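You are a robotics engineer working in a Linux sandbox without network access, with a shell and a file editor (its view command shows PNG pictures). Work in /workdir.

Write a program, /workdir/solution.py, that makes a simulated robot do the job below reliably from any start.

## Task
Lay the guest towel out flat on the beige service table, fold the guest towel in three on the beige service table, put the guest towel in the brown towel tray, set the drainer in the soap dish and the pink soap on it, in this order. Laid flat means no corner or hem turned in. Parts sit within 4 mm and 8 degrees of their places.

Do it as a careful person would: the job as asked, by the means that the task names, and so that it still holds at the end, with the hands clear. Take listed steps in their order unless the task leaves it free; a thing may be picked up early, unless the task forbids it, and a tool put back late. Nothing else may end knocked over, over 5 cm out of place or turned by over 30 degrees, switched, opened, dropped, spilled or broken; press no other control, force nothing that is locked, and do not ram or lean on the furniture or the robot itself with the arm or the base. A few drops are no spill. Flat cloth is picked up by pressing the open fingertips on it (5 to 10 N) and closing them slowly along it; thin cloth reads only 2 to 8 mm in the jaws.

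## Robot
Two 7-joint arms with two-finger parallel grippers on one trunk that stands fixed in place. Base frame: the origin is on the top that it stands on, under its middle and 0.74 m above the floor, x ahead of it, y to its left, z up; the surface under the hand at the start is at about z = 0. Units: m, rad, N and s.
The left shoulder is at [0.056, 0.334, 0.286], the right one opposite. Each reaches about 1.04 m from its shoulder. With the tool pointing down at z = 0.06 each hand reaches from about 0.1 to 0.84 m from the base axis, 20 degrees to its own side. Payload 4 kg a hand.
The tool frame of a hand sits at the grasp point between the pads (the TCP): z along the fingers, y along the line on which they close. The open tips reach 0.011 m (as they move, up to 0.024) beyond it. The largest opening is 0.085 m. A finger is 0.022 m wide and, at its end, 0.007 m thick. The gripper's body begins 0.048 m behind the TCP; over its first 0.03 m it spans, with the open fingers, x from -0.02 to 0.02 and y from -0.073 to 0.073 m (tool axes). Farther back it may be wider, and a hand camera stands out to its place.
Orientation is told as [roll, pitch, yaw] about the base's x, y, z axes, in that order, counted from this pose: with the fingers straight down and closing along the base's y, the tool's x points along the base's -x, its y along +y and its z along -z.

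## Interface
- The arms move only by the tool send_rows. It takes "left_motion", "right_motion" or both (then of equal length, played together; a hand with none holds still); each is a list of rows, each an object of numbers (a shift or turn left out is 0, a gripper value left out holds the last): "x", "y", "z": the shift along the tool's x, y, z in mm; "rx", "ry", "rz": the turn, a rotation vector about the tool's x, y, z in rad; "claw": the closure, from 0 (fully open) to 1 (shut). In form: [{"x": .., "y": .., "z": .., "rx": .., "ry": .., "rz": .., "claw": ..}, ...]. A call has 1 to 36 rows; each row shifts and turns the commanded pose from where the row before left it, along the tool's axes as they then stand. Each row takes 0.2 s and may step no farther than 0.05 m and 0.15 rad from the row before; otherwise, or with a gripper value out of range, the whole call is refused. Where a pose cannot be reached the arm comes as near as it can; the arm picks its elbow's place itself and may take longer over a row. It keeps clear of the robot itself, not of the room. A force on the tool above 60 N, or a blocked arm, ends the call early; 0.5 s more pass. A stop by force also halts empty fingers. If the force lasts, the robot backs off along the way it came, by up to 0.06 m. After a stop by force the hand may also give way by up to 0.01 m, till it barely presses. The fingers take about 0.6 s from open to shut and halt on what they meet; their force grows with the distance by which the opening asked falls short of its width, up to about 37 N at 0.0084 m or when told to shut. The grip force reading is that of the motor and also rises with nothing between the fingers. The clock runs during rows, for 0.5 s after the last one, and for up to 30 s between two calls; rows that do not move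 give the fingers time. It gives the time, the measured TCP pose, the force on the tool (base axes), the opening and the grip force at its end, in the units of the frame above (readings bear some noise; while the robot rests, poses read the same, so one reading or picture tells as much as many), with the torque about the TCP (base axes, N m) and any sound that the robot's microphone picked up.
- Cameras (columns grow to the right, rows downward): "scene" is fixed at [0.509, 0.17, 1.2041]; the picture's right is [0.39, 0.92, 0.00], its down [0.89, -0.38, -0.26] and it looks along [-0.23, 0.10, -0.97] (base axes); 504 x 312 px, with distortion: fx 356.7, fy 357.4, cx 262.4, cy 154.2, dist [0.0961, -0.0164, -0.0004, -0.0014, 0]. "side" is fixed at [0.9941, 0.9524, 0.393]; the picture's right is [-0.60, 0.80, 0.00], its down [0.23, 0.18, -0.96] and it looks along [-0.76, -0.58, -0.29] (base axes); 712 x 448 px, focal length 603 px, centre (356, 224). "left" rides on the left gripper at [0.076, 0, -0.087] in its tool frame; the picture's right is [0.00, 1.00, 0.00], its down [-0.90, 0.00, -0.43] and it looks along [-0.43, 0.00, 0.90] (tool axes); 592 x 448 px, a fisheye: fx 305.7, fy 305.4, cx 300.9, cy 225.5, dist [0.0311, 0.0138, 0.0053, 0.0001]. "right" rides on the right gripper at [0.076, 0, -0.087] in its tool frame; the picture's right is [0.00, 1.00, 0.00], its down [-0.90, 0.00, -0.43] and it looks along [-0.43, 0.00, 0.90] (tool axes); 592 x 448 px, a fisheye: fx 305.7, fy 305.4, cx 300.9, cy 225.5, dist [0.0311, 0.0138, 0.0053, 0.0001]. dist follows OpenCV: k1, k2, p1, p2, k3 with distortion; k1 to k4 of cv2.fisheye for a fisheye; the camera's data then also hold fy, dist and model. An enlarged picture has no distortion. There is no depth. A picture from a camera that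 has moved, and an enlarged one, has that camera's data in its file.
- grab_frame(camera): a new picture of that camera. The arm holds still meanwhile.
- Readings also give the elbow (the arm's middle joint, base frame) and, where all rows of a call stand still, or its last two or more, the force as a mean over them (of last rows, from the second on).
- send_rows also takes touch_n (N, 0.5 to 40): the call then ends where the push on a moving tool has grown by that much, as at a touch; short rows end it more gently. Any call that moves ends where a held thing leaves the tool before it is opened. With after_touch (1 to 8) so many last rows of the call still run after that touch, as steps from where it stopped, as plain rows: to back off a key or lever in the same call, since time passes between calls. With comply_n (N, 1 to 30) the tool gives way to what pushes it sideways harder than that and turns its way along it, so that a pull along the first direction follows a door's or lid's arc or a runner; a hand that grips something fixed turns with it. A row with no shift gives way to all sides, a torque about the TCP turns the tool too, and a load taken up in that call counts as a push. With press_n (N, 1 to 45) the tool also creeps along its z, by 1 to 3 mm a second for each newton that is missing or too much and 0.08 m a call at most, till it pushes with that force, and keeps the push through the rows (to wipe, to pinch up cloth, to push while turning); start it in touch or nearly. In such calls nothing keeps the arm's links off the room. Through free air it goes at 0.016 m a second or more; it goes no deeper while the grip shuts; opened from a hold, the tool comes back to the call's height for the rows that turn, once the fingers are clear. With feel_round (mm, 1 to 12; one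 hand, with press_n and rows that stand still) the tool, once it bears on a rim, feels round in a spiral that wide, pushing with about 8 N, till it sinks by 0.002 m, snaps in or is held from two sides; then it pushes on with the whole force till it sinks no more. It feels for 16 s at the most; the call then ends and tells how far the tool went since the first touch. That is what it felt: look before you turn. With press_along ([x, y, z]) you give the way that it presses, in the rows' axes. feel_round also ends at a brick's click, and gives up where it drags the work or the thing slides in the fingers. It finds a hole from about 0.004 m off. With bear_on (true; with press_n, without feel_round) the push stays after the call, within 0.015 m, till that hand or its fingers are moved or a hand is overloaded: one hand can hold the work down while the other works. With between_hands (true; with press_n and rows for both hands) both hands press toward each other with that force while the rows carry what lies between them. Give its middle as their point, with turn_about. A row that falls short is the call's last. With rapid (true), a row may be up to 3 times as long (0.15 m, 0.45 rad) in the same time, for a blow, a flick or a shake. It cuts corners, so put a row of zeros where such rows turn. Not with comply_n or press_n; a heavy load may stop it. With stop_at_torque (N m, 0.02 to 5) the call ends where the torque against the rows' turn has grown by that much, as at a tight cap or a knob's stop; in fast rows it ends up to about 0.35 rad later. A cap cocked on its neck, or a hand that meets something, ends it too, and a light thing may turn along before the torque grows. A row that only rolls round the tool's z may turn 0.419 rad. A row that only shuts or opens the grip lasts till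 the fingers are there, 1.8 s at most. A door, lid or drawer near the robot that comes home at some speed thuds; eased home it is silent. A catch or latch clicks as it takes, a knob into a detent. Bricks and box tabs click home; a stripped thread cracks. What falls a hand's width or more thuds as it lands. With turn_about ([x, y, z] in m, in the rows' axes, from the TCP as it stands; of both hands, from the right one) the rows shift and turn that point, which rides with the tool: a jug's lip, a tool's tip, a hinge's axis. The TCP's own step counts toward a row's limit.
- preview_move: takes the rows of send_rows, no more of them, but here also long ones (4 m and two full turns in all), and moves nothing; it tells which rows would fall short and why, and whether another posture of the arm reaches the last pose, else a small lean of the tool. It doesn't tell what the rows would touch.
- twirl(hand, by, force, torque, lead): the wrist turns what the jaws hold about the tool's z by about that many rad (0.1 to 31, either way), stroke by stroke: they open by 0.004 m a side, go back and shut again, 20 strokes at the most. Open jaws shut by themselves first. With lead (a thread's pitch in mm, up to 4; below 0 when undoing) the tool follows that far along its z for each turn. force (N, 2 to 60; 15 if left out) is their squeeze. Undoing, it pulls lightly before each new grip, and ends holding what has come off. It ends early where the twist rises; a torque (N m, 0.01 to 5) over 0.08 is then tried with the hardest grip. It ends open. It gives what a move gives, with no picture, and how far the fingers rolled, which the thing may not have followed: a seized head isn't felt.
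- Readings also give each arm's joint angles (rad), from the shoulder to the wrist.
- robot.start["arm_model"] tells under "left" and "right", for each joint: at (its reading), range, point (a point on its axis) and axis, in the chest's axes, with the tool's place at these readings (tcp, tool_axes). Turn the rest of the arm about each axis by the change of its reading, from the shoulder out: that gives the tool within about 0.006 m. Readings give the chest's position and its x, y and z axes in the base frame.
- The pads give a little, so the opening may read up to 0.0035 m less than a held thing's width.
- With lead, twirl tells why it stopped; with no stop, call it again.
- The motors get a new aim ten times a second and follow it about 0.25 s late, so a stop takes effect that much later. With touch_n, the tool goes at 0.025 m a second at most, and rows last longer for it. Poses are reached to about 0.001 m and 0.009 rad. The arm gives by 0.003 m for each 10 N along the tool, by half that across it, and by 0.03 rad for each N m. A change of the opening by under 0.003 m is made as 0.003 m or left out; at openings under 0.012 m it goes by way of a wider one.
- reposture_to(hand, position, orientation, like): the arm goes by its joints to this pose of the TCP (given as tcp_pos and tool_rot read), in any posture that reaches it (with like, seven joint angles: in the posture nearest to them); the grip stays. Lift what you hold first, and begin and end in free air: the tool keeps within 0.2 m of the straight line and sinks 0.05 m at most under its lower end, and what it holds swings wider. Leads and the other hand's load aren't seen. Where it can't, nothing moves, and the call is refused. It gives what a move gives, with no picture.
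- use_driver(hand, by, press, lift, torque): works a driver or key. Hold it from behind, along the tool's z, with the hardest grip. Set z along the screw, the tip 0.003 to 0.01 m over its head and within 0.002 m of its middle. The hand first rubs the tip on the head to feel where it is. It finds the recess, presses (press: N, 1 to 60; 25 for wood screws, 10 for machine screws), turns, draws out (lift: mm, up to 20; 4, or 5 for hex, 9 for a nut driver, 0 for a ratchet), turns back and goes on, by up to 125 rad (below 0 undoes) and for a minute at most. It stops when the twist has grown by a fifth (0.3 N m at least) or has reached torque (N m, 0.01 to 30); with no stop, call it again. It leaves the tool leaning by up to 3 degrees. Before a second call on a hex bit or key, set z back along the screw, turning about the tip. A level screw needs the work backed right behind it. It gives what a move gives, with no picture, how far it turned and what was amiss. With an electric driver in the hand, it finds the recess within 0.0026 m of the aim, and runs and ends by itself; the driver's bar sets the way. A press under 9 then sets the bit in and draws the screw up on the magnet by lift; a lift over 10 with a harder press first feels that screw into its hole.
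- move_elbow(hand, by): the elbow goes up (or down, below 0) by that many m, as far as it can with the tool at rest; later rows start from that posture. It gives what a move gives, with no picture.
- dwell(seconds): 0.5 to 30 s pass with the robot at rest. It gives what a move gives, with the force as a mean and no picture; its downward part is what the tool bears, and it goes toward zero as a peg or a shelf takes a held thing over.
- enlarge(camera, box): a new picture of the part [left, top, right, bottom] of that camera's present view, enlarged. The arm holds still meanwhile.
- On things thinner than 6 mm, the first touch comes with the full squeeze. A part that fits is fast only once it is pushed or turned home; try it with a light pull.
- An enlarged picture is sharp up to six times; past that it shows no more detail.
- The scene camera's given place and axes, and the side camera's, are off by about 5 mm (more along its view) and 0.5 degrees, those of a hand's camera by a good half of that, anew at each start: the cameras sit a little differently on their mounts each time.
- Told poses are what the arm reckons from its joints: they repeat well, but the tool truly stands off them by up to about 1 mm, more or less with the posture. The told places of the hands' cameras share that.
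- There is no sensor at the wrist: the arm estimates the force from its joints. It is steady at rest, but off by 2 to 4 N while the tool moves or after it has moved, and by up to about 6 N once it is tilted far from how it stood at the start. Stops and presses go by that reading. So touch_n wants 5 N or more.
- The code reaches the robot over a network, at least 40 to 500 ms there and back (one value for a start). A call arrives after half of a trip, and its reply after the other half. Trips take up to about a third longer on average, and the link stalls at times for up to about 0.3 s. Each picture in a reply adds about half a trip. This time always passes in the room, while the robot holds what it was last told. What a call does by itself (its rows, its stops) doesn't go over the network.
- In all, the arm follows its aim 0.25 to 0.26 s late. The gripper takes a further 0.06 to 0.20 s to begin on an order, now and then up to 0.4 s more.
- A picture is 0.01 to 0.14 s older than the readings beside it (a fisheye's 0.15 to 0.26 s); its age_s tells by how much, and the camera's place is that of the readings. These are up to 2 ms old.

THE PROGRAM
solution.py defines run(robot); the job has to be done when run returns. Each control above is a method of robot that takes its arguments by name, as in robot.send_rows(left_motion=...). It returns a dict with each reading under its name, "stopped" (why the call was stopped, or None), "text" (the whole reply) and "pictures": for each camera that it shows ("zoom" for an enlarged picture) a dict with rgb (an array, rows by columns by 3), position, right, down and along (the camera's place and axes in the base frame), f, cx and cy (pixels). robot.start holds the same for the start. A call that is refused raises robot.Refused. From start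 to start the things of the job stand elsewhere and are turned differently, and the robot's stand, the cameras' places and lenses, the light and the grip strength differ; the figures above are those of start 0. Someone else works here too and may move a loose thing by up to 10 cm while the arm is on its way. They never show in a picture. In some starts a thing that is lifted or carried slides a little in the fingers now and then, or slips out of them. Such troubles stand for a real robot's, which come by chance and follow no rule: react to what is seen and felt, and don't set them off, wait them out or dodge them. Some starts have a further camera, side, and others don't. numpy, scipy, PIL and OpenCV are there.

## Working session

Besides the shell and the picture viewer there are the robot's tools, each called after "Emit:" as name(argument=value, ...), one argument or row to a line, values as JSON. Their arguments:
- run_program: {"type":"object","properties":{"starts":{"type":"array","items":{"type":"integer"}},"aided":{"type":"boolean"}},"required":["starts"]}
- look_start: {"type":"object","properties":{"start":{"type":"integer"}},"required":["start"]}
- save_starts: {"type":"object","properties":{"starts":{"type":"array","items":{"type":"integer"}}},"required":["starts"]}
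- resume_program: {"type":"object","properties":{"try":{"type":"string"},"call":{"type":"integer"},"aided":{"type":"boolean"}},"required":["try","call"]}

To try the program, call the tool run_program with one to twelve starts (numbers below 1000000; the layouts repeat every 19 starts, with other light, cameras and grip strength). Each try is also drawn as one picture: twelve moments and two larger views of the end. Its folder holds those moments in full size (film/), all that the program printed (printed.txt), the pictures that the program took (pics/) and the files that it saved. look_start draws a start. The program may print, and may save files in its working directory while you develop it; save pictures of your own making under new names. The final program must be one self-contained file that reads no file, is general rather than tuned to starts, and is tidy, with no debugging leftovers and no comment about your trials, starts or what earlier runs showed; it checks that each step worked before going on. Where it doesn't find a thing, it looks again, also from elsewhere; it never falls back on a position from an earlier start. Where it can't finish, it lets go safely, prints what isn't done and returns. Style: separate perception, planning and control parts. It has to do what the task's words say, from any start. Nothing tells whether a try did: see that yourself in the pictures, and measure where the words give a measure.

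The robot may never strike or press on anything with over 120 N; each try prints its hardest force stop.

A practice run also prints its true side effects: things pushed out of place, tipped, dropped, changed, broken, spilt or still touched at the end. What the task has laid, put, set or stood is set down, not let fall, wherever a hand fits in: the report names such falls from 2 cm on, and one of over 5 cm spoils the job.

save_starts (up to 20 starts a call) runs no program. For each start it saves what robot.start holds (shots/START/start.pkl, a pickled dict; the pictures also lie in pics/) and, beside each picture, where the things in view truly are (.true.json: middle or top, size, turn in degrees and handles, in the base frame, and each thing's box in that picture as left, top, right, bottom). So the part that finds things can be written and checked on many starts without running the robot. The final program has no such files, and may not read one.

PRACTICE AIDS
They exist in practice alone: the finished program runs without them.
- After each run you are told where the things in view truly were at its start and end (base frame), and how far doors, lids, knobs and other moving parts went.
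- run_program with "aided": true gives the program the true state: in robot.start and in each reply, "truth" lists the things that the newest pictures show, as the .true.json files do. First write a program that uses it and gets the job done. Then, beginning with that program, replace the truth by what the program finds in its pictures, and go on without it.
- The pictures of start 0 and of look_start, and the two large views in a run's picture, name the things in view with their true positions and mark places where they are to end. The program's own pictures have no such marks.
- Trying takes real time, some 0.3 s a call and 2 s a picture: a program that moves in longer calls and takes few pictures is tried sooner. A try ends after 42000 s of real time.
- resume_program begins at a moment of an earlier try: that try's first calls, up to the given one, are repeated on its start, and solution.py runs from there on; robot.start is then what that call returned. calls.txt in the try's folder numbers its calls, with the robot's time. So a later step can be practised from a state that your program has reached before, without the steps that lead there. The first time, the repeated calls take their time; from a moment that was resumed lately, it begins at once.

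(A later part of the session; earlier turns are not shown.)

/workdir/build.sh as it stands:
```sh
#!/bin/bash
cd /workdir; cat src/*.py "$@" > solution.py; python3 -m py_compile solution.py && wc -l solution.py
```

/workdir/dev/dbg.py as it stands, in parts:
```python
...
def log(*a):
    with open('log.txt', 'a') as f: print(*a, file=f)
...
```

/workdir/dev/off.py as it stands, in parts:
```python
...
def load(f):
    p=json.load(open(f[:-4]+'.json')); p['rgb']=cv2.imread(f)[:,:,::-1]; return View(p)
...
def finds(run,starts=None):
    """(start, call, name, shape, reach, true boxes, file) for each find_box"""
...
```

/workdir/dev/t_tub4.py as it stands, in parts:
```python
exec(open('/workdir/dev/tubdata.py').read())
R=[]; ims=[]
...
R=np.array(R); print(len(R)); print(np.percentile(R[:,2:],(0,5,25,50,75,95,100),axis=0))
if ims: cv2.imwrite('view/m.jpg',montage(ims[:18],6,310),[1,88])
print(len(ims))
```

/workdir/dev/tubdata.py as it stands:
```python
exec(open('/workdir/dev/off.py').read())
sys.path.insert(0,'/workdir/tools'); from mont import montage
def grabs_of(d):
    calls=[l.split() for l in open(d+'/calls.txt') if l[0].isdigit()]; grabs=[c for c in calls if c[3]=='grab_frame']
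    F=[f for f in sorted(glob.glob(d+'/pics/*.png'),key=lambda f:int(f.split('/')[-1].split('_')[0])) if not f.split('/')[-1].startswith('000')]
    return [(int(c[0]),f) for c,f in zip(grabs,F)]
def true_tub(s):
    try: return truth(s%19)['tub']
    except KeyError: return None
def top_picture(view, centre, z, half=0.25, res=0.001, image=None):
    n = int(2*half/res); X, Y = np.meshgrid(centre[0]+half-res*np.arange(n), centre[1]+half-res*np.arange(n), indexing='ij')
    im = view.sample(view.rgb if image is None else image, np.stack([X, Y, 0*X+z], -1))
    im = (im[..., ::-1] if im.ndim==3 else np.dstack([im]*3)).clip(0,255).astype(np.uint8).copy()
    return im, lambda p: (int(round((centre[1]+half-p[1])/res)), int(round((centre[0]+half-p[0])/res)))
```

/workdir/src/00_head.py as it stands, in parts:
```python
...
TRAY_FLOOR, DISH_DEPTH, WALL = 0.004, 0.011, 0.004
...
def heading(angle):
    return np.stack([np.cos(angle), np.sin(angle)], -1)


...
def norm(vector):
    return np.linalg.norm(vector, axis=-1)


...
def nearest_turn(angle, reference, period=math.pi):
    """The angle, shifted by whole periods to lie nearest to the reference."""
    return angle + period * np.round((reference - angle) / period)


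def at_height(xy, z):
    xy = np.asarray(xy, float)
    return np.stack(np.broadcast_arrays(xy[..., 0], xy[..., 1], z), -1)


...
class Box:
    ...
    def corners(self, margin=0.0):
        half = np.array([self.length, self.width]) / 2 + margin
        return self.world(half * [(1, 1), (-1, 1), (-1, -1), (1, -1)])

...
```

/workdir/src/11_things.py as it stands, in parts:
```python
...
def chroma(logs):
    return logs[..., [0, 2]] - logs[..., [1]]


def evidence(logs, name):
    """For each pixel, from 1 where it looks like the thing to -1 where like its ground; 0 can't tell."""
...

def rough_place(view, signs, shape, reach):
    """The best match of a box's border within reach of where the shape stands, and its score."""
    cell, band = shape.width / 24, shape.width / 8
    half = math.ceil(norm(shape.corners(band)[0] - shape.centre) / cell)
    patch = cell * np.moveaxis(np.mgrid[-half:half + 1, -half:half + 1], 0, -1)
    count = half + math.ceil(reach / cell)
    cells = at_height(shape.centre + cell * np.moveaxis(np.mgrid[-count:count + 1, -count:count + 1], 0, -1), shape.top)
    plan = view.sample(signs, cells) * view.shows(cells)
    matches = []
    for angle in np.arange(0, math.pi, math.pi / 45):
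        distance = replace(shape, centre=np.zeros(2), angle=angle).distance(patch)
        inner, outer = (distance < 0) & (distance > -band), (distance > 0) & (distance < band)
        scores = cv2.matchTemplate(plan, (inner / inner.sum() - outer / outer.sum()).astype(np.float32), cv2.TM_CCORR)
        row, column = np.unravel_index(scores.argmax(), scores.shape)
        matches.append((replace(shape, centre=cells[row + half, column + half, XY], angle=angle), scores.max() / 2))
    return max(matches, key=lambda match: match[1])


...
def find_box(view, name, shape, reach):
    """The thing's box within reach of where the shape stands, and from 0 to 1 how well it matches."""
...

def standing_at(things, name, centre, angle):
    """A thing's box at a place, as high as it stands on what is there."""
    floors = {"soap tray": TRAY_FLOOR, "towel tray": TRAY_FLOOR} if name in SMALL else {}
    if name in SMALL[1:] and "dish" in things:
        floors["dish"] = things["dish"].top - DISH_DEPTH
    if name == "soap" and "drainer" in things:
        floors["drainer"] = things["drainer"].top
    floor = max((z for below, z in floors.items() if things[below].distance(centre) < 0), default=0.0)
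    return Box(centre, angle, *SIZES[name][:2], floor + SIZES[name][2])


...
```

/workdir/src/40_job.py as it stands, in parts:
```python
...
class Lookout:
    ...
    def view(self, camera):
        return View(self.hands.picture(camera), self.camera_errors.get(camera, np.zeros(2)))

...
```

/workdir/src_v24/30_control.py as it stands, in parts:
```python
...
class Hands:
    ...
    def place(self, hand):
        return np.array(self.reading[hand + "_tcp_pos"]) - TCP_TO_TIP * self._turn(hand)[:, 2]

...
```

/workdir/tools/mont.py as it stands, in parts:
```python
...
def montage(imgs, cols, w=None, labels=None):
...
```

Emit:
run_program(
  starts=[1028,25,1021,1013,1026,1015,1012,1016,1020,1022,31,38],
  aided=true,
)

```text
start 1028: the program ran to its end; ended at 89 s after 43 calls; force stops 0; side effects: none; picture: runs/026_start1028/film.png
truly, at the start (base frame, m): guest towel middle [0.278, 0.201, 0.024], its own corners [[0.39, 0.149, 0.007], [0.385, 0.254, 0.007], [0.179, 0.276, 0.024], [0.147, 0.156, 0.048]], 26% lying open; beige service table top [0.33, -0.15, 0.0], turned 90.0 degrees; towel tray top [0.469, -0.415, 0.004], turned 92.0 degrees; soap drainer middle [0.58, 0.214, 0.014], turned 180.0 degrees; guest soap middle [0.58, 0.294, 0.015], turned 180.0 degrees; soap tray middle [0.58, 0.2, 0.006], turned 90.0 degrees; laundry tub middle [0.277, 0.203, 0.033], turned 84.0 degrees; soap dish middle [0.58, 0.12, 0.012], turned 180.0 degrees
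truly, at the end (base frame, m): guest towel middle [0.461, -0.128, 0.021], its own corners [[0.354, -0.17, 0.01], [0.373, -0.138, 0.003], [0.424, -0.046, 0.003], [0.423, -0.193, 0.004]], 27% lying open; beige service table top [0.33, -0.15, 0.0], turned 90.0 degrees; towel tray top [0.469, -0.415, 0.004], turned 92.0 degrees; soap drainer middle [0.58, 0.214, 0.014], turned 180.0 degrees; guest soap middle [0.58, 0.294, 0.015], turned 180.0 degrees; brown towel tray middle [0.469, -0.415, 0.011], turned 92.0 degrees; laundry tub middle [0.268, 0.205, 0.033], turned 84.0 degrees; soap tray middle [0.58, 0.2, 0.006], turned 90.0 degrees
Not done: set the soap on the drainer

start 25: the program ran to its end; ended at 91 s after 43 calls; force stops 0; side effects: none; picture: runs/026_start25/film.png
truly, at the start (base frame, m): guest towel middle [0.315, 0.206, 0.024], its own corners [[0.411, 0.128, 0.007], [0.432, 0.231, 0.007], [0.237, 0.303, 0.024], [0.177, 0.194, 0.048]], 27% lying open; beige service table top [0.33, -0.15, 0.0], turned 90.0 degrees; towel tray top [0.462, -0.442, 0.004], turned 111.0 degrees; soap drainer middle [0.58, 0.214, 0.014], turned 180.0 degrees; guest soap middle [0.58, 0.294, 0.015], turned 180.0 degrees; soap tray middle [0.58, 0.2, 0.006], turned 90.0 degrees; laundry tub middle [0.315, 0.209, 0.033], turned 70.0 degrees; soap dish middle [0.58, 0.12, 0.012], turned 180.0 degrees
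truly, at the end (base frame, m): guest towel middle [0.482, -0.103, 0.018], its own corners [[0.315, -0.064, 0.005], [0.322, -0.117, 0.008], [0.461, -0.03, 0.005], [0.434, -0.09, 0.049]], 31% lying open; beige service table top [0.33, -0.15, 0.0], turned 90.0 degrees; towel tray top [0.462, -0.442, 0.004], turned 111.0 degrees; soap drainer middle [0.58, 0.214, 0.014], turned 180.0 degrees; guest soap middle [0.58, 0.294, 0.015], turned 180.0 degrees; brown towel tray middle [0.462, -0.442, 0.011], turned 111.0 degrees; laundry tub middle [0.307, 0.212, 0.033], turned 70.0 degrees; soap tray middle [0.58, 0.2, 0.006], turned 90.0 degrees
Not done: set the soap on the drainer

start 1021: the program ran to its end; ended at 101 s after 43 calls; force stops 0; side effects: none; picture: runs/026_start1021/film.png
truly, at the start (base frame, m): guest towel middle [0.332, 0.214, 0.024], its own corners [[0.447, 0.168, 0.007], [0.436, 0.273, 0.007], [0.229, 0.283, 0.024], [0.204, 0.161, 0.048]], 26% lying open; beige service table top [0.33, -0.15, 0.0], turned 90.0 degrees; towel tray top [0.498, -0.501, 0.004], turned 100.0 degrees; soap drainer middle [0.58, 0.214, 0.014], turned 180.0 degrees; guest soap middle [0.58, 0.294, 0.015], turned 180.0 degrees; laundry tub middle [0.331, 0.216, 0.033], turned 87.0 degrees; soap tray middle [0.58, 0.2, 0.006], turned 90.0 degrees; soap dish middle [0.58, 0.12, 0.012], turned 180.0 degrees
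truly, at the end (base frame, m): guest towel middle [0.48, -0.171, 0.02], its own corners [[0.329, -0.143, 0.003], [0.359, -0.131, 0.003], [0.431, -0.111, 0.028], [0.423, -0.197, 0.037]], 29% lying open; beige service table top [0.33, -0.15, 0.0], turned 90.0 degrees; towel tray top [0.498, -0.501, 0.004], turned 100.0 degrees; soap drainer middle [0.58, 0.214, 0.014], turned 180.0 degrees; guest soap middle [0.58, 0.294, 0.015], turned 180.0 degrees; brown towel tray middle [0.498, -0.501, 0.011], turned 100.0 degrees; laundry tub middle [0.319, 0.217, 0.033], turned 87.0 degrees; soap tray middle [0.58, 0.2, 0.006], turned 90.0 degrees
Not done: set the soap on the drainer

start 1013: the program ran to its end; ended at 95 s after 43 calls; force stops 0; side effects: none; picture: runs/026_start1013/film.png
truly, at the start (base frame, m): guest towel middle [0.315, 0.206, 0.024], its own corners [[0.411, 0.128, 0.007], [0.432, 0.231, 0.007], [0.237, 0.303, 0.024], [0.177, 0.194, 0.048]], 27% lying open; beige service table top [0.33, -0.15, 0.0], turned 90.0 degrees; towel tray top [0.462, -0.442, 0.004], turned 111.0 degrees; soap drainer middle [0.58, 0.214, 0.014], turned 180.0 degrees; guest soap middle [0.58, 0.294, 0.015], turned 180.0 degrees; soap tray middle [0.58, 0.2, 0.006], turned 90.0 degrees; laundry tub middle [0.315, 0.209, 0.033], turned 70.0 degrees; soap dish middle [0.58, 0.12, 0.012], turned 180.0 degrees
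truly, at the end (base frame, m): guest towel middle [0.48, -0.099, 0.017], its own corners [[0.319, -0.069, 0.004], [0.352, -0.109, 0.003], [0.453, -0.019, 0.003], [0.419, -0.091, 0.039]], 32% lying open; beige service table top [0.33, -0.15, 0.0], turned 90.0 degrees; towel tray top [0.462, -0.442, 0.004], turned 111.0 degrees; soap drainer middle [0.58, 0.214, 0.014], turned 180.0 degrees; guest soap middle [0.58, 0.294, 0.015], turned 180.0 degrees; brown towel tray middle [0.462, -0.442, 0.011], turned 111.0 degrees; laundry tub middle [0.31, 0.21, 0.033], turned 70.0 degrees; soap tray middle [0.58, 0.2, 0.006], turned 90.0 degrees
Not done: set the soap on the drainer

start 1026: the program ran to its end; ended at 94 s after 43 calls; force stops 0; side effects: none; picture: runs/026_start1026/film.png
truly, at the start (base frame, m): guest towel middle [0.077, 0.527, 0.024], its own corners [[0.2, 0.541, 0.007], [0.141, 0.628, 0.007], [-0.047, 0.54, 0.024], [-0.012, 0.42, 0.048]], 27% lying open; beige service table top [0.18, 0.2, 0.0], turned 90.0 degrees; towel tray top [0.324, -0.174, 0.004], turned 96.0 degrees; soap drainer middle [0.43, 0.564, 0.014], turned 180.0 degrees; guest soap middle [0.43, 0.644, 0.015], turned 180.0 degrees; soap dish middle [0.43, 0.47, 0.012], turned 180.0 degrees; soap tray middle [0.43, 0.55, 0.006], turned 90.0 degrees; brown towel tray middle [0.324, -0.174, 0.011], turned 96.0 degrees
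truly, at the end (base frame, m): guest towel middle [0.353, 0.148, 0.019], its own corners [[0.247, 0.166, 0.003], [0.425, 0.161, 0.003], [0.363, 0.29, 0.004], [0.251, 0.267, 0.003]], 35% lying open; beige service table top [0.18, 0.2, 0.0], turned 90.0 degrees; towel tray top [0.324, -0.174, 0.004], turned 96.0 degrees; soap drainer middle [0.43, 0.564, 0.014], turned 180.0 degrees; guest soap middle [0.43, 0.644, 0.015], turned 180.0 degrees; soap dish middle [0.43, 0.47, 0.012], turned 180.0 degrees; soap tray middle [0.43, 0.55, 0.006], turned 90.0 degrees; brown towel tray middle [0.324, -0.174, 0.011], turned 96.0 degrees
Not done: set the soap on the drainer

start 1015: the program ran to its end; ended at 92 s after 43 calls; force stops 0; side effects: none; picture: runs/026_start1015/film.png
truly, at the start (base frame, m): guest towel middle [0.208, 0.14, 0.024], its own corners [[0.294, 0.052, 0.007], [0.327, 0.151, 0.007], [0.142, 0.246, 0.024], [0.069, 0.145, 0.048]], 27% lying open; beige service table top [0.28, -0.2, 0.0], turned 90.0 degrees; towel tray top [0.464, -0.421, 0.004], turned 87.0 degrees; soap drainer middle [0.53, 0.164, 0.014], turned 180.0 degrees; guest soap middle [0.53, 0.244, 0.015], turned 180.0 degrees; soap tray middle [0.53, 0.15, 0.006], turned 90.0 degrees; soap dish middle [0.53, 0.07, 0.012], turned 180.0 degrees; laundry tub middle [0.208, 0.143, 0.033], turned 63.0 degrees
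truly, at the end (base frame, m): guest towel middle [0.468, -0.15, 0.018], its own corners [[0.305, -0.176, 0.009], [0.323, -0.199, 0.003], [0.444, -0.077, 0.003], [0.436, -0.172, 0.019]], 30% lying open; beige service table top [0.28, -0.2, 0.0], turned 90.0 degrees; towel tray top [0.464, -0.421, 0.004], turned 87.0 degrees; soap drainer middle [0.53, 0.164, 0.014], turned 180.0 degrees; guest soap middle [0.53, 0.244, 0.015], turned 180.0 degrees; brown towel tray middle [0.464, -0.421, 0.011], turned 87.0 degrees; soap tray middle [0.53, 0.15, 0.006], turned 90.0 degrees
Not done: set the soap on the drainer

start 1012: the program ran to its end; ended at 97 s after 43 calls; force stops 0; side effects: none; picture: runs/026_start1012/film.png
truly, at the start (base frame, m): guest towel middle [0.466, 0.4, 0.024], its own corners [[0.482, 0.277, 0.007], [0.568, 0.338, 0.007], [0.476, 0.524, 0.024], [0.357, 0.485, 0.048]], 26% lying open; beige service table top [0.269, 0.085, 0.0], turned 45.0 degrees; towel tray top [0.231, -0.206, 0.004], turned 44.0 degrees; soap drainer middle [0.703, 0.166, 0.014], turned 135.0 degrees; guest soap middle [0.759, 0.222, 0.015], turned 135.0 degrees; laundry tub middle [0.467, 0.401, 0.033], turned 26.0 degrees; brown towel tray middle [0.231, -0.206, 0.011], turned 44.0 degrees; soap dish middle [0.636, 0.099, 0.012], turned 135.0 degrees
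truly, at the end (base frame, m): guest towel middle [0.432, 0.024, 0.02], its own corners [[0.299, 0.14, 0.017], [0.314, 0.117, 0.003], [0.48, 0.045, 0.009], [0.355, 0.023, 0.019]], 31% lying open; beige service table top [0.269, 0.085, 0.0], turned 45.0 degrees; towel tray top [0.231, -0.206, 0.004], turned 44.0 degrees; soap drainer middle [0.703, 0.166, 0.014], turned 135.0 degrees; guest soap middle [0.759, 0.222, 0.015], turned 135.0 degrees; laundry tub middle [0.465, 0.405, 0.033], turned 26.0 degrees; brown towel tray middle [0.231, -0.206, 0.011], turned 44.0 degrees
Not done: set the soap on the drainer

start 1016: the program ran to its end; ended at 96 s after 43 calls; force stops 0; side effects: none; picture: runs/026_start1016/film.png
truly, at the start (base frame, m): guest towel middle [0.445, 0.4, 0.024], its own corners [[0.449, 0.277, 0.007], [0.54, 0.328, 0.007], [0.467, 0.522, 0.024], [0.345, 0.497, 0.048]], 27% lying open; beige service table top [0.269, 0.085, 0.0], turned 45.0 degrees; towel tray top [0.193, -0.203, 0.004], turned 46.0 degrees; soap drainer middle [0.703, 0.166, 0.014], turned 135.0 degrees; guest soap middle [0.759, 0.222, 0.015], turned 135.0 degrees; laundry tub middle [0.447, 0.402, 0.033], turned 20.0 degrees; brown towel tray middle [0.193, -0.203, 0.011], turned 46.0 degrees; soap dish middle [0.636, 0.099, 0.012], turned 135.0 degrees
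truly, at the end (base frame, m): guest towel middle [0.228, 0.157, 0.016], its own corners [[0.294, 0.031, 0.003], [0.32, -0.027, 0.004], [0.288, 0.24, 0.003], [0.101, 0.264, 0.003]], 40% lying open; beige service table top [0.269, 0.085, 0.0], turned 45.0 degrees; towel tray top [0.193, -0.203, 0.004], turned 46.0 degrees; soap drainer middle [0.703, 0.166, 0.014], turned 135.0 degrees; guest soap middle [0.759, 0.222, 0.015], turned 135.0 degrees; laundry tub middle [0.447, 0.402, 0.033], turned 20.0 degrees; brown towel tray middle [0.193, -0.203, 0.011], turned 46.0 degrees
Not done: set the soap on the drainer

start 1020: the program ran to its end; ended at 86 s after 43 calls; force stops 0; side effects: none; picture: runs/026_start1020/film.png
truly, at the start (base frame, m): guest towel middle [0.291, 0.197, 0.024], its own corners [[0.406, 0.15, 0.007], [0.396, 0.255, 0.007], [0.189, 0.267, 0.024], [0.163, 0.145, 0.048]], 26% lying open; beige service table top [0.33, -0.15, 0.0], turned 90.0 degrees; towel tray top [0.501, -0.38, 0.004], turned 108.0 degrees; soap drainer middle [0.58, 0.214, 0.014], turned 180.0 degrees; guest soap middle [0.58, 0.294, 0.015], turned 180.0 degrees; soap tray middle [0.58, 0.2, 0.006], turned 90.0 degrees; soap dish middle [0.58, 0.12, 0.012], turned 180.0 degrees; laundry tub middle [0.29, 0.199, 0.033], turned 86.0 degrees
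truly, at the end (base frame, m): guest towel middle [0.508, -0.075, 0.023], its own corners [[0.378, -0.145, 0.004], [0.411, -0.109, 0.003], [0.487, -0.031, 0.003], [0.473, -0.14, 0.009]], 26% lying open; beige service table top [0.33, -0.15, 0.0], turned 90.0 degrees; towel tray top [0.501, -0.38, 0.004], turned 108.0 degrees; soap drainer middle [0.58, 0.214, 0.014], turned 180.0 degrees; guest soap middle [0.58, 0.294, 0.015], turned 180.0 degrees; brown towel tray middle [0.501, -0.38, 0.011], turned 108.0 degrees; laundry tub middle [0.278, 0.2, 0.033], turned 86.0 degrees; soap tray middle [0.58, 0.2, 0.006], turned 90.0 degrees
Not done: set the soap on the drainer

start 1022: the program ran to its end; ended at 91 s after 43 calls; force stops 0; side effects: none; picture: runs/026_start1022/film.png
truly, at the start (base frame, m): guest towel middle [0.321, 0.192, 0.024], its own corners [[0.444, 0.21, 0.007], [0.382, 0.295, 0.007], [0.197, 0.201, 0.024], [0.237, 0.083, 0.048]], 27% lying open; beige service table top [0.33, -0.15, 0.0], turned 90.0 degrees; towel tray top [0.515, -0.406, 0.004], turned 103.0 degrees; soap drainer middle [0.58, 0.214, 0.014], turned 180.0 degrees; guest soap middle [0.58, 0.294, 0.015], turned 180.0 degrees; laundry tub middle [0.319, 0.194, 0.033], turned 117.0 degrees; soap dish middle [0.58, 0.12, 0.012], turned 180.0 degrees; soap tray middle [0.58, 0.2, 0.006], turned 90.0 degrees
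truly, at the end (base frame, m): guest towel middle [0.493, -0.105, 0.017], its own corners [[0.45, -0.165, 0.003], [0.558, -0.067, 0.003], [0.392, -0.083, 0.005], [0.33, -0.195, 0.003]], 34% lying open; beige service table top [0.33, -0.15, 0.0], turned 90.0 degrees; towel tray top [0.515, -0.406, 0.004], turned 103.0 degrees; soap drainer middle [0.58, 0.214, 0.014], turned 180.0 degrees; guest soap middle [0.58, 0.294, 0.015], turned 180.0 degrees; brown towel tray middle [0.515, -0.406, 0.011], turned 103.0 degrees; laundry tub middle [0.326, 0.196, 0.033], turned 117.0 degrees; soap tray middle [0.58, 0.2, 0.006], turned 90.0 degrees
Not done: set the soap on the drainer

start 31: the program ran to its end; ended at 88 s after 43 calls; force stops 0; side effects: none; picture: runs/026_start31/film.png
truly, at the start (base frame, m): guest towel middle [0.3, 0.199, 0.024], its own corners [[0.414, 0.151, 0.007], [0.405, 0.256, 0.007], [0.198, 0.271, 0.024], [0.171, 0.149, 0.048]], 26% lying open; beige service table top [0.33, -0.15, 0.0], turned 90.0 degrees; towel tray top [0.469, -0.41, 0.004], turned 69.0 degrees; soap drainer middle [0.58, 0.214, 0.014], turned 180.0 degrees; guest soap middle [0.58, 0.294, 0.015], turned 180.0 degrees; soap tray middle [0.58, 0.2, 0.006], turned 90.0 degrees; soap dish middle [0.58, 0.12, 0.012], turned 180.0 degrees; laundry tub middle [0.299, 0.202, 0.033], turned 86.0 degrees
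truly, at the end (base frame, m): guest towel middle [0.478, -0.125, 0.017], its own corners [[0.306, -0.1, 0.007], [0.328, -0.126, 0.003], [0.446, -0.066, 0.003], [0.451, -0.128, 0.025]], 32% lying open; beige service table top [0.33, -0.15, 0.0], turned 90.0 degrees; towel tray top [0.469, -0.41, 0.004], turned 69.0 degrees; soap drainer middle [0.58, 0.214, 0.014], turned 180.0 degrees; guest soap middle [0.58, 0.294, 0.015], turned 180.0 degrees; brown towel tray middle [0.469, -0.41, 0.011], turned 69.0 degrees; laundry tub middle [0.289, 0.203, 0.033], turned 86.0 degrees; soap tray middle [0.58, 0.2, 0.006], turned 90.0 degrees
Not done: set the soap on the drainer

start 38: the program ran to its end; ended at 95 s after 43 calls; force stops 0; side effects: none; picture: runs/026_start38/film.png
truly, at the start (base frame, m): guest towel middle [0.077, 0.527, 0.024], its own corners [[0.2, 0.541, 0.007], [0.141, 0.628, 0.007], [-0.047, 0.54, 0.024], [-0.012, 0.42, 0.048]], 27% lying open; beige service table top [0.18, 0.2, 0.0], turned 90.0 degrees; towel tray top [0.324, -0.174, 0.004], turned 96.0 degrees; soap drainer middle [0.43, 0.564, 0.014], turned 180.0 degrees; guest soap middle [0.43, 0.644, 0.015], turned 180.0 degrees; soap tray middle [0.43, 0.55, 0.006], turned 90.0 degrees; soap dish middle [0.43, 0.47, 0.012], turned 180.0 degrees; brown towel tray middle [0.324, -0.174, 0.011], turned 96.0 degrees
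truly, at the end (base frame, m): guest towel middle [0.289, 0.121, 0.015], its own corners [[0.194, 0.145, 0.004], [0.407, 0.118, 0.004], [0.319, 0.262, 0.005], [0.242, 0.293, 0.003]], 40% lying open; beige service table top [0.18, 0.2, 0.0], turned 90.0 degrees; towel tray top [0.324, -0.174, 0.004], turned 96.0 degrees; soap drainer middle [0.43, 0.564, 0.014], turned 180.0 degrees; guest soap middle [0.43, 0.644, 0.015], turned 180.0 degrees; soap dish middle [0.43, 0.47, 0.012], turned 180.0 degrees; soap tray middle [0.43, 0.55, 0.006], turned 90.0 degrees; brown towel tray middle [0.324, -0.174, 0.011], turned 96.0 degrees
Not done: set the soap on the drainer
```

```bash
cd /workdir; ./build.sh; cat > dev/t_tub5.py <<'EOF'
exec(open('/workdir/dev/tubdata.py').read())
ims=[]
for s,c,n,shape,reach,T,f in finds(26):
    if n!='tub': continue
    v=load(f); t=T['tub']; b,m=find_box(v,'tub',shape,reach)
    def worst(b):
        b=standing_at({},'tub',b.centre,nearest_turn(b.angle,t.angle)); return norm(b.corners()-t.corners()).max()*1e3
    print(s,c,f[-9:-4],f'cam {v.place-at_height(t.centre,0)} match {m:.2f} before {worst(shape):.1f} after {worst(b):.1f} scale {b.length/0.26:.3f}',(b.centre-t.centre)*1e3)
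    if c<30:
        im,px=top_picture(v,t.centre,0.065,0.22)
        signs=evidence(np.log(cv2.GaussianBlur(v.rgb,(0,0),0.8)+6),'tub')
        im2,_=top_picture(v,t.centre,0.065,0.22,image=128+127*signs)
        for x,col in ((t,(0,255,0)),(b,(0,0,255))): cv2.polylines(im,[np.array([px(p) for p in x.corners()])],True,col,1)
        cv2.putText(im,f'{s} {m:.2f} {worst(b):.0f}',(4,24),0,0.8,(0,0,255),2); ims+=[im,im2]
cv2.imwrite('view/m.jpg',montage(ims,6,310),[1,88])
EOF
python3 dev/t_tub5.py
```

```text
1827 solution.py
1012 27 _left cam [-0.01   0.018  0.3  ] match 0.38 before 14.1 after 4.2 scale 1.018 [3.001 2.1  ]
1012 31 _left cam [-0.012  0.018  0.3  ] match 0.38 before 14.1 after 4.9 scale 1.020 [2.958 2.568]
1012 36 _left cam [-0.013  0.02   0.3  ] match 0.37 before 14.1 after 4.6 scale 1.020 [2.788 2.18 ]
1013 27 right cam [0.03  0.04  0.299] match 0.50 before 13.6 after 30.2 scale 0.925 [-8.865 27.245]
1013 31 right cam [0.028 0.041 0.299] match 0.50 before 13.6 after 33.5 scale 0.931 [-9.123 29.219]
1013 36 _left cam [0.022 0.041 0.301] match 0.48 before 13.6 after 33.2 scale 0.918 [-11.843  29.978]
1015 27 right cam [ 0.01  -0.018  0.369] match 0.44 before 14.6 after 3.1 scale 0.976 [-0.728  0.955]
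1015 31 right cam [ 0.009 -0.019  0.369] match 0.48 before 14.6 after 2.0 scale 0.992 [ 1.075 -1.19 ]
1015 36 _left cam [0.054 0.041 0.371] match 0.42 before 14.6 after 27.6 scale 1.038 [-22.95  15.17]
1016 27 _left cam [-0.026  0.021  0.37 ] match 0.74 before 10.6 after 19.2 scale 0.898 [-2.415 19.029]
1016 31 _left cam [0.045 0.031 0.3  ] match 0.43 before 19.2 after 6.9 scale 1.060 [-5.482 -3.912]
1016 36 _left cam [0.045 0.031 0.301] match 0.37 before 19.2 after 3.2 scale 1.005 [-2.244 -1.679]
1020 27 _left cam [ 0.018 -0.049  0.301] match 0.53 before 18.3 after 3.7 scale 0.989 [-0.313  3.019]
1020 31 _left cam [ 0.019 -0.047  0.299] match 0.48 before 18.3 after 4.4 scale 0.990 [0.971 3.42 ]
1020 36 _left cam [ 0.019 -0.049  0.297] match 0.51 before 18.3 after 2.4 scale 0.988 [0.892 1.927]
1021 27 _left cam [0.029 0.057 0.37 ] match 0.54 before 16.2 after 2.5 scale 0.995 [0.616 1.984]
1021 31 _left cam [0.028 0.057 0.368] match 0.55 before 16.2 after 2.8 scale 0.995 [0.82  2.131]
1021 36 _left cam [0.028 0.057 0.369] match 0.55 before 16.2 after 2.7 scale 0.995 [0.68  1.826]
1022 27 _left cam [ 0.005 -0.052  0.298] match 0.67 before 13.5 after 13.9 scale 1.023 [-5.416 12.24 ]
1022 31 _left cam [ 0.015 -0.032  0.299] match 0.68 before 13.9 after 16.9 scale 1.023 [-6.146 15.703]
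1022 36 _left cam [-0.021  0.021  0.438] match 0.70 before 16.9 after 0.9 scale 1.021 [0.59  0.241]
1026 27 _left cam [0.055 0.024 0.442] match 0.29 before 11.8 after 17.8 scale 0.984 [-9.817 14.435]
1026 31 _left cam [0.058 0.027 0.439] match 0.53 before 11.8 after 4.1 scale 1.007 [-0.571  2.611]
1026 36 _left cam [-0.023  0.055  0.368] match 0.63 before 11.8 after 2.4 scale 1.006 [ 1.873 -0.689]
1028 27 _left cam [ 0.014 -0.053  0.3  ] match 0.16 before 14.7 after 82.0 scale 1.092 [ 41.983 -47.882]
1028 31 _left cam [ 0.013 -0.052  0.299] match 0.34 before 14.7 after 28.1 scale 0.946 [-19.906  15.071]
1028 36 _left cam [ 0.012 -0.054  0.298] match 0.27 before 14.7 after 58.5 scale 1.075 [ 37.769 -41.754]
25 27 right cam [0.027 0.04  0.297] match 0.49 before 11.2 after 33.9 scale 0.907 [-13.326  30.11 ]
25 31 right cam [0.026 0.041 0.296] match 0.32 before 11.2 after 3.2 scale 0.979 [-0.901  1.85 ]
25 36 _left cam [0.02  0.041 0.299] match 0.37 before 11.2 after 44.0 scale 1.018 [-20.1    38.887]
31 27 right cam [-0.013 -0.011  0.298] match 0.42 before 12.4 after 4.3 scale 0.957 [-4.077 -0.779]
31 31 right cam [-0.009 -0.011  0.297] match 0.43 before 12.4 after 4.5 scale 0.957 [-3.761 -1.655]
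31 36 right cam [-0.007 -0.011  0.297] match 0.52 before 12.4 after 5.2 scale 0.998 [ 1.322 -4.597]
38 27 _left cam [0.072 0.036 0.51 ] match 0.55 before 8.6 after 16.9 scale 0.909 [ 2.066 16.286]
38 31 _left cam [0.053 0.061 0.508] match 0.63 before 8.6 after 3.5 scale 1.003 [1.216 2.98 ]
38 36 _left cam [-0.001 -0.013  0.44 ] match 0.70 before 3.5 after 20.0 scale 0.909 [ 4.544 14.851]
```

View /workdir/view/m.jpg

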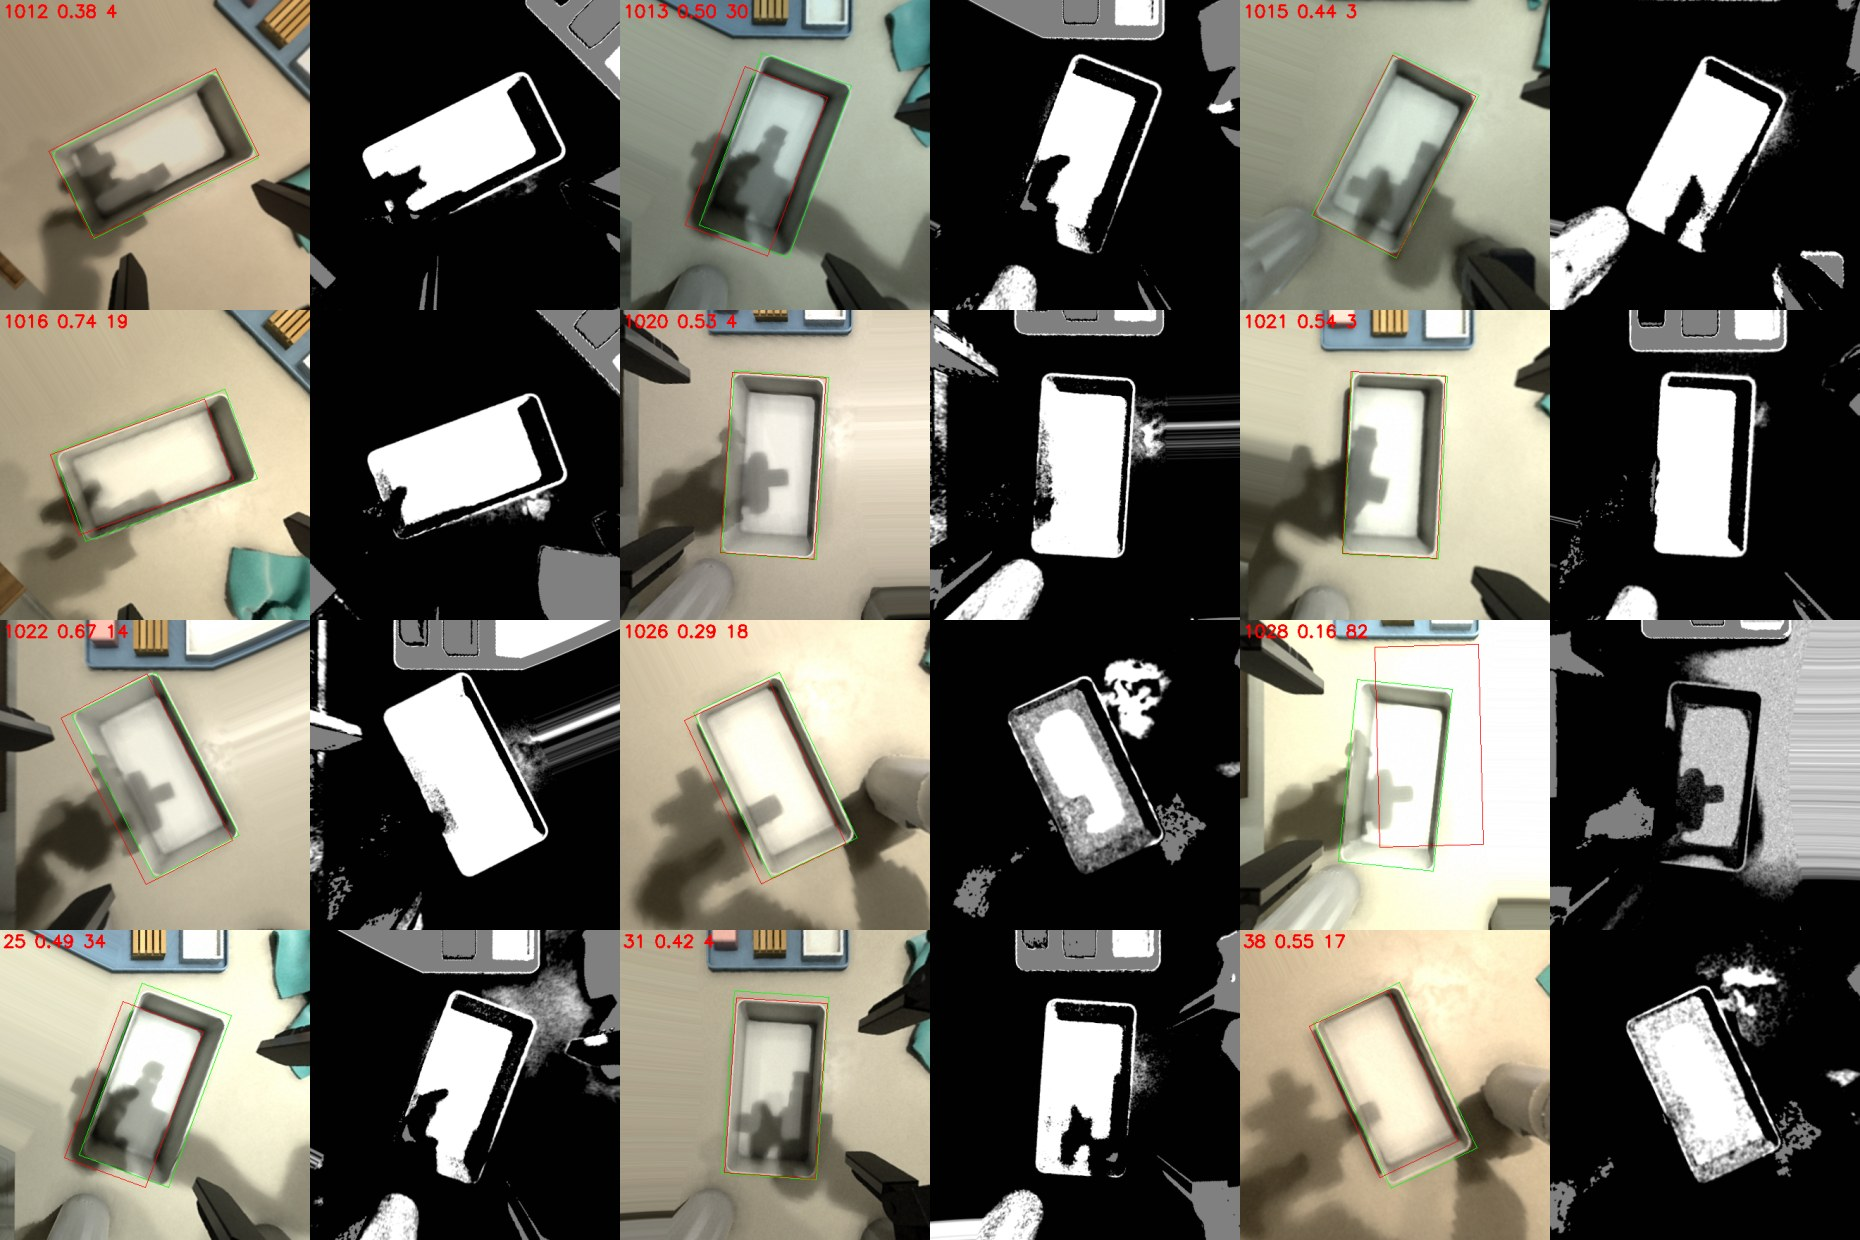

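```bash
cd /workdir; cp src_v24/11_things.py src/11_things.py; python3 - <<'EOF'
def sub(p,a,b):
    s=open(p).read(); assert s.count(a)==1,(p,a,s.count(a)); open(p,'w').write(s.replace(a,b))
p='src/11_things.py'
sub(p,'''def rough_place(view, signs, shape, reach):
    """The best match of a box's border within reach of where the shape stands, and its score."""
    cell, band = shape.width / 24, shape.width / 8
''','''def rough_place(view, signs, shape, reach, band):
    """The best match of the bands inside and outside a box's border, within reach of the shape, and its score."""
    cell = band / 3
''')
sub(p,'for angle in np.arange(0, math.pi, math.pi / 45):','for angle in np.linspace(0, math.pi, math.ceil(3.5 * shape.length / band), endpoint=False):')
sub(p,'rough_place(view, signs, shape, reach)\n','rough_place(view, signs, shape, reach, shape.width / 8)\n')
sub(p,'''def standing_at(''','''def find_empty_tub(view, tub, reach):
    """The tub's box, by its rim that is brighter than the walls inside it, and from 0 to 1 how well it matches."""
    light = np.log(view.rgb.mean(-1) + 6)
    signs = np.tanh((cv2.GaussianBlur(light, (0, 0), 3.0) - cv2.GaussianBlur(light, (0, 0), 0.8)) / 0.01)
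    mouth = replace(tub, length=tub.length - 2 * WALL, width=tub.width - 2 * WALL)
    box, match = rough_place(view, signs, mouth, reach, 1.25 * WALL)
    return replace(tub, centre=box.centre, angle=box.angle), match


def standing_at(''')
EOF
cat > dev/t_tub6.py <<'EOF'
exec(open('/workdir/dev/tubdata.py').read())
ims=[]
for s,c,n,shape,reach,T,f in finds(26):
    if n!='tub': continue
    v=load(f); t=T['tub']; t0=time.time(); b,m=find_empty_tub(v,shape,reach); dt=time.time()-t0
    def worst(b):
        b=standing_at({},'tub',b.centre,nearest_turn(b.angle,t.angle)); return norm(b.corners()-t.corners()).max()*1e3
    false=max(find_empty_tub(v,replace(shape,centre=t.centre+0.13*heading(a)),0.08)[1] for a in (0,2.1,4.2)) if c<30 else 0
    print(s,c,f[-9:-4],f'h {v.place[2]:.2f} match {m:.2f} false {false:.2f} before {worst(shape):.1f} after {worst(b):.1f} {dt:.1f}s',(b.centre-t.centre)*1e3)
EOF
python3 dev/t_tub6.py
```

```text
1012 27 _left h 0.30 match 0.46 false 0.36 before 14.1 after 15.5 1.3s [12.486  4.445]
1012 31 _left h 0.30 match 0.41 false 0.00 before 14.1 after 15.5 0.9s [12.486  4.445]
1012 36 _left h 0.30 match 0.44 false 0.00 before 14.1 after 15.5 0.9s [12.486  4.445]
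1013 27 right h 0.30 match 0.56 false 0.33 before 13.6 after 3.4 0.9s [ 0.675 -2.477]
1013 31 right h 0.30 match 0.52 false 0.00 before 13.6 after 4.1 0.9s [ 2.342 -2.477]
1013 36 _left h 0.30 match 0.48 false 0.00 before 13.6 after 2.0 0.9s [-0.992  0.857]
1015 27 right h 0.37 match 0.31 false 0.26 before 14.6 after 2.4 1.0s [-0.184 -1.273]
1015 31 right h 0.37 match 0.31 false 0.00 before 14.6 after 2.4 0.9s [-0.184 -1.273]
1015 36 _left h 0.37 match 0.40 false 0.00 before 14.6 after 13.4 0.9s [-6.85  10.394]
1016 27 _left h 0.37 match 0.43 false 0.28 before 10.6 after 4.2 0.9s [-2.174 -3.135]
1016 31 _left h 0.30 match 0.51 false 0.00 before 19.2 after 4.0 0.9s [-2.415 -2.638]
1016 36 _left h 0.30 match 0.53 false 0.00 before 19.2 after 4.0 0.9s [-2.415 -2.638]
1020 27 _left h 0.30 match 0.28 false 0.27 before 18.3 after 123.0 0.9s [ 66.512 103.264]
1020 31 _left h 0.30 match 0.28 false 0.00 before 18.3 after 6.0 1.0s [1.512 3.264]
1020 36 _left h 0.30 match 0.27 false 0.00 before 18.3 after 114.1 0.9s [ 48.178 103.264]
1021 27 _left h 0.37 match 0.47 false 0.34 before 16.2 after 2.4 0.9s [2.201 0.816]
1021 31 _left h 0.37 match 0.45 false 0.00 before 16.2 after 2.4 0.9s [2.201 0.816]
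1021 36 _left h 0.37 match 0.47 false 0.00 before 16.2 after 2.4 0.9s [2.201 0.816]
1022 27 _left h 0.30 match 0.35 false 0.28 before 13.5 after 14.8 0.9s [13.31  4.57]
1022 31 _left h 0.30 match 0.35 false 0.00 before 13.9 after 22.5 0.9s [21.251 -2.76 ]
1022 36 _left h 0.44 match 0.66 false 0.00 before 16.9 after 3.8 0.9s [ 2.188 -0.964]
1026 27 _left h 0.44 match 0.56 false 0.35 before 11.8 after 10.0 0.9s [-3.555  8.253]
1026 31 _left h 0.44 match 0.56 false 0.00 before 11.8 after 2.7 0.9s [-0.222  1.586]
1026 36 _left h 0.37 match 0.47 false 0.00 before 11.8 after 5.1 0.9s [ 3.111 -1.747]
1028 27 _left h 0.30 match 0.45 false 0.31 before 14.7 after 3.6 0.9s [-1.998 -2.735]
1028 31 _left h 0.30 match 0.53 false 0.00 before 14.7 after 3.0 0.9s [-0.331 -2.735]
1028 36 _left h 0.30 match 0.42 false 0.00 before 14.7 after 7.7 0.9s [-1.998 -4.402]
25 27 right h 0.30 match 0.39 false 0.31 before 11.2 after 6.6 1.0s [-5.311  0.691]
25 31 right h 0.30 match 0.37 false 0.00 before 11.2 after 4.9 0.9s [-3.645  2.357]
25 36 _left h 0.30 match 0.62 false 0.00 before 11.2 after 2.3 0.9s [ 1.355 -0.976]
31 27 right h 0.30 match 0.34 false 0.27 before 12.4 after 15.3 0.9s [-8.739  9.543]
31 31 right h 0.30 match 0.32 false 0.00 before 12.4 after 15.3 0.9s [-8.739  9.543]
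31 36 right h 0.30 match 0.32 false 0.00 before 12.4 after 16.1 1.0s [-10.405 -12.124]
38 27 _left h 0.51 match 0.42 false 0.30 before 8.6 after 12.0 0.9s [-2.405 10.727]
38 31 _left h 0.51 match 0.41 false 0.00 before 8.6 after 4.0 0.9s [0.929 2.394]
38 36 _left h 0.44 match 0.39 false 0.00 before 3.5 after 11.4 1.0s [9.55  4.647]
```

```bash
cd /workdir; cat > dev/t_tub7.py <<'EOF'
exec(open('/workdir/dev/tubdata.py').read())
ims=[]
for s,c,n,shape,reach,T,f in finds(26):
    if n!='tub' or c>30 or s not in (1012,1020,31,1022): continue
    v=load(f); t=T['tub']
    im,px=top_picture(v,t.centre,0.065,0.16,0.00052)
    light = np.log(v.rgb.mean(-1) + 6)
    signs = np.tanh((cv2.GaussianBlur(light, (0, 0), 3.0) - cv2.GaussianBlur(light, (0, 0), 0.8)) / 0.01)
    im2,_=top_picture(v,t.centre,0.065,0.16,0.00052,image=128+127*signs)
    logs=np.log(cv2.GaussianBlur(v.rgb,(0,0),0.8)+6)
    im3,_=top_picture(v,t.centre,0.065,0.16,0.00052,image=(128+1200*(chroma(logs)@heading(2.15)-np.median(chroma(logs)@heading(2.15)))).astype(np.float32))
    for x in (im,im2,im3):
        for p in t.corners(): cv2.circle(x,px(p),3,(0,255,0),-1)
    ims+=[im,im2,im3]
cv2.imwrite('view/m.jpg',montage(ims,3,500),[1,88])
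EOF
python3 dev/t_tub7.py
```

```text
(no output)
```

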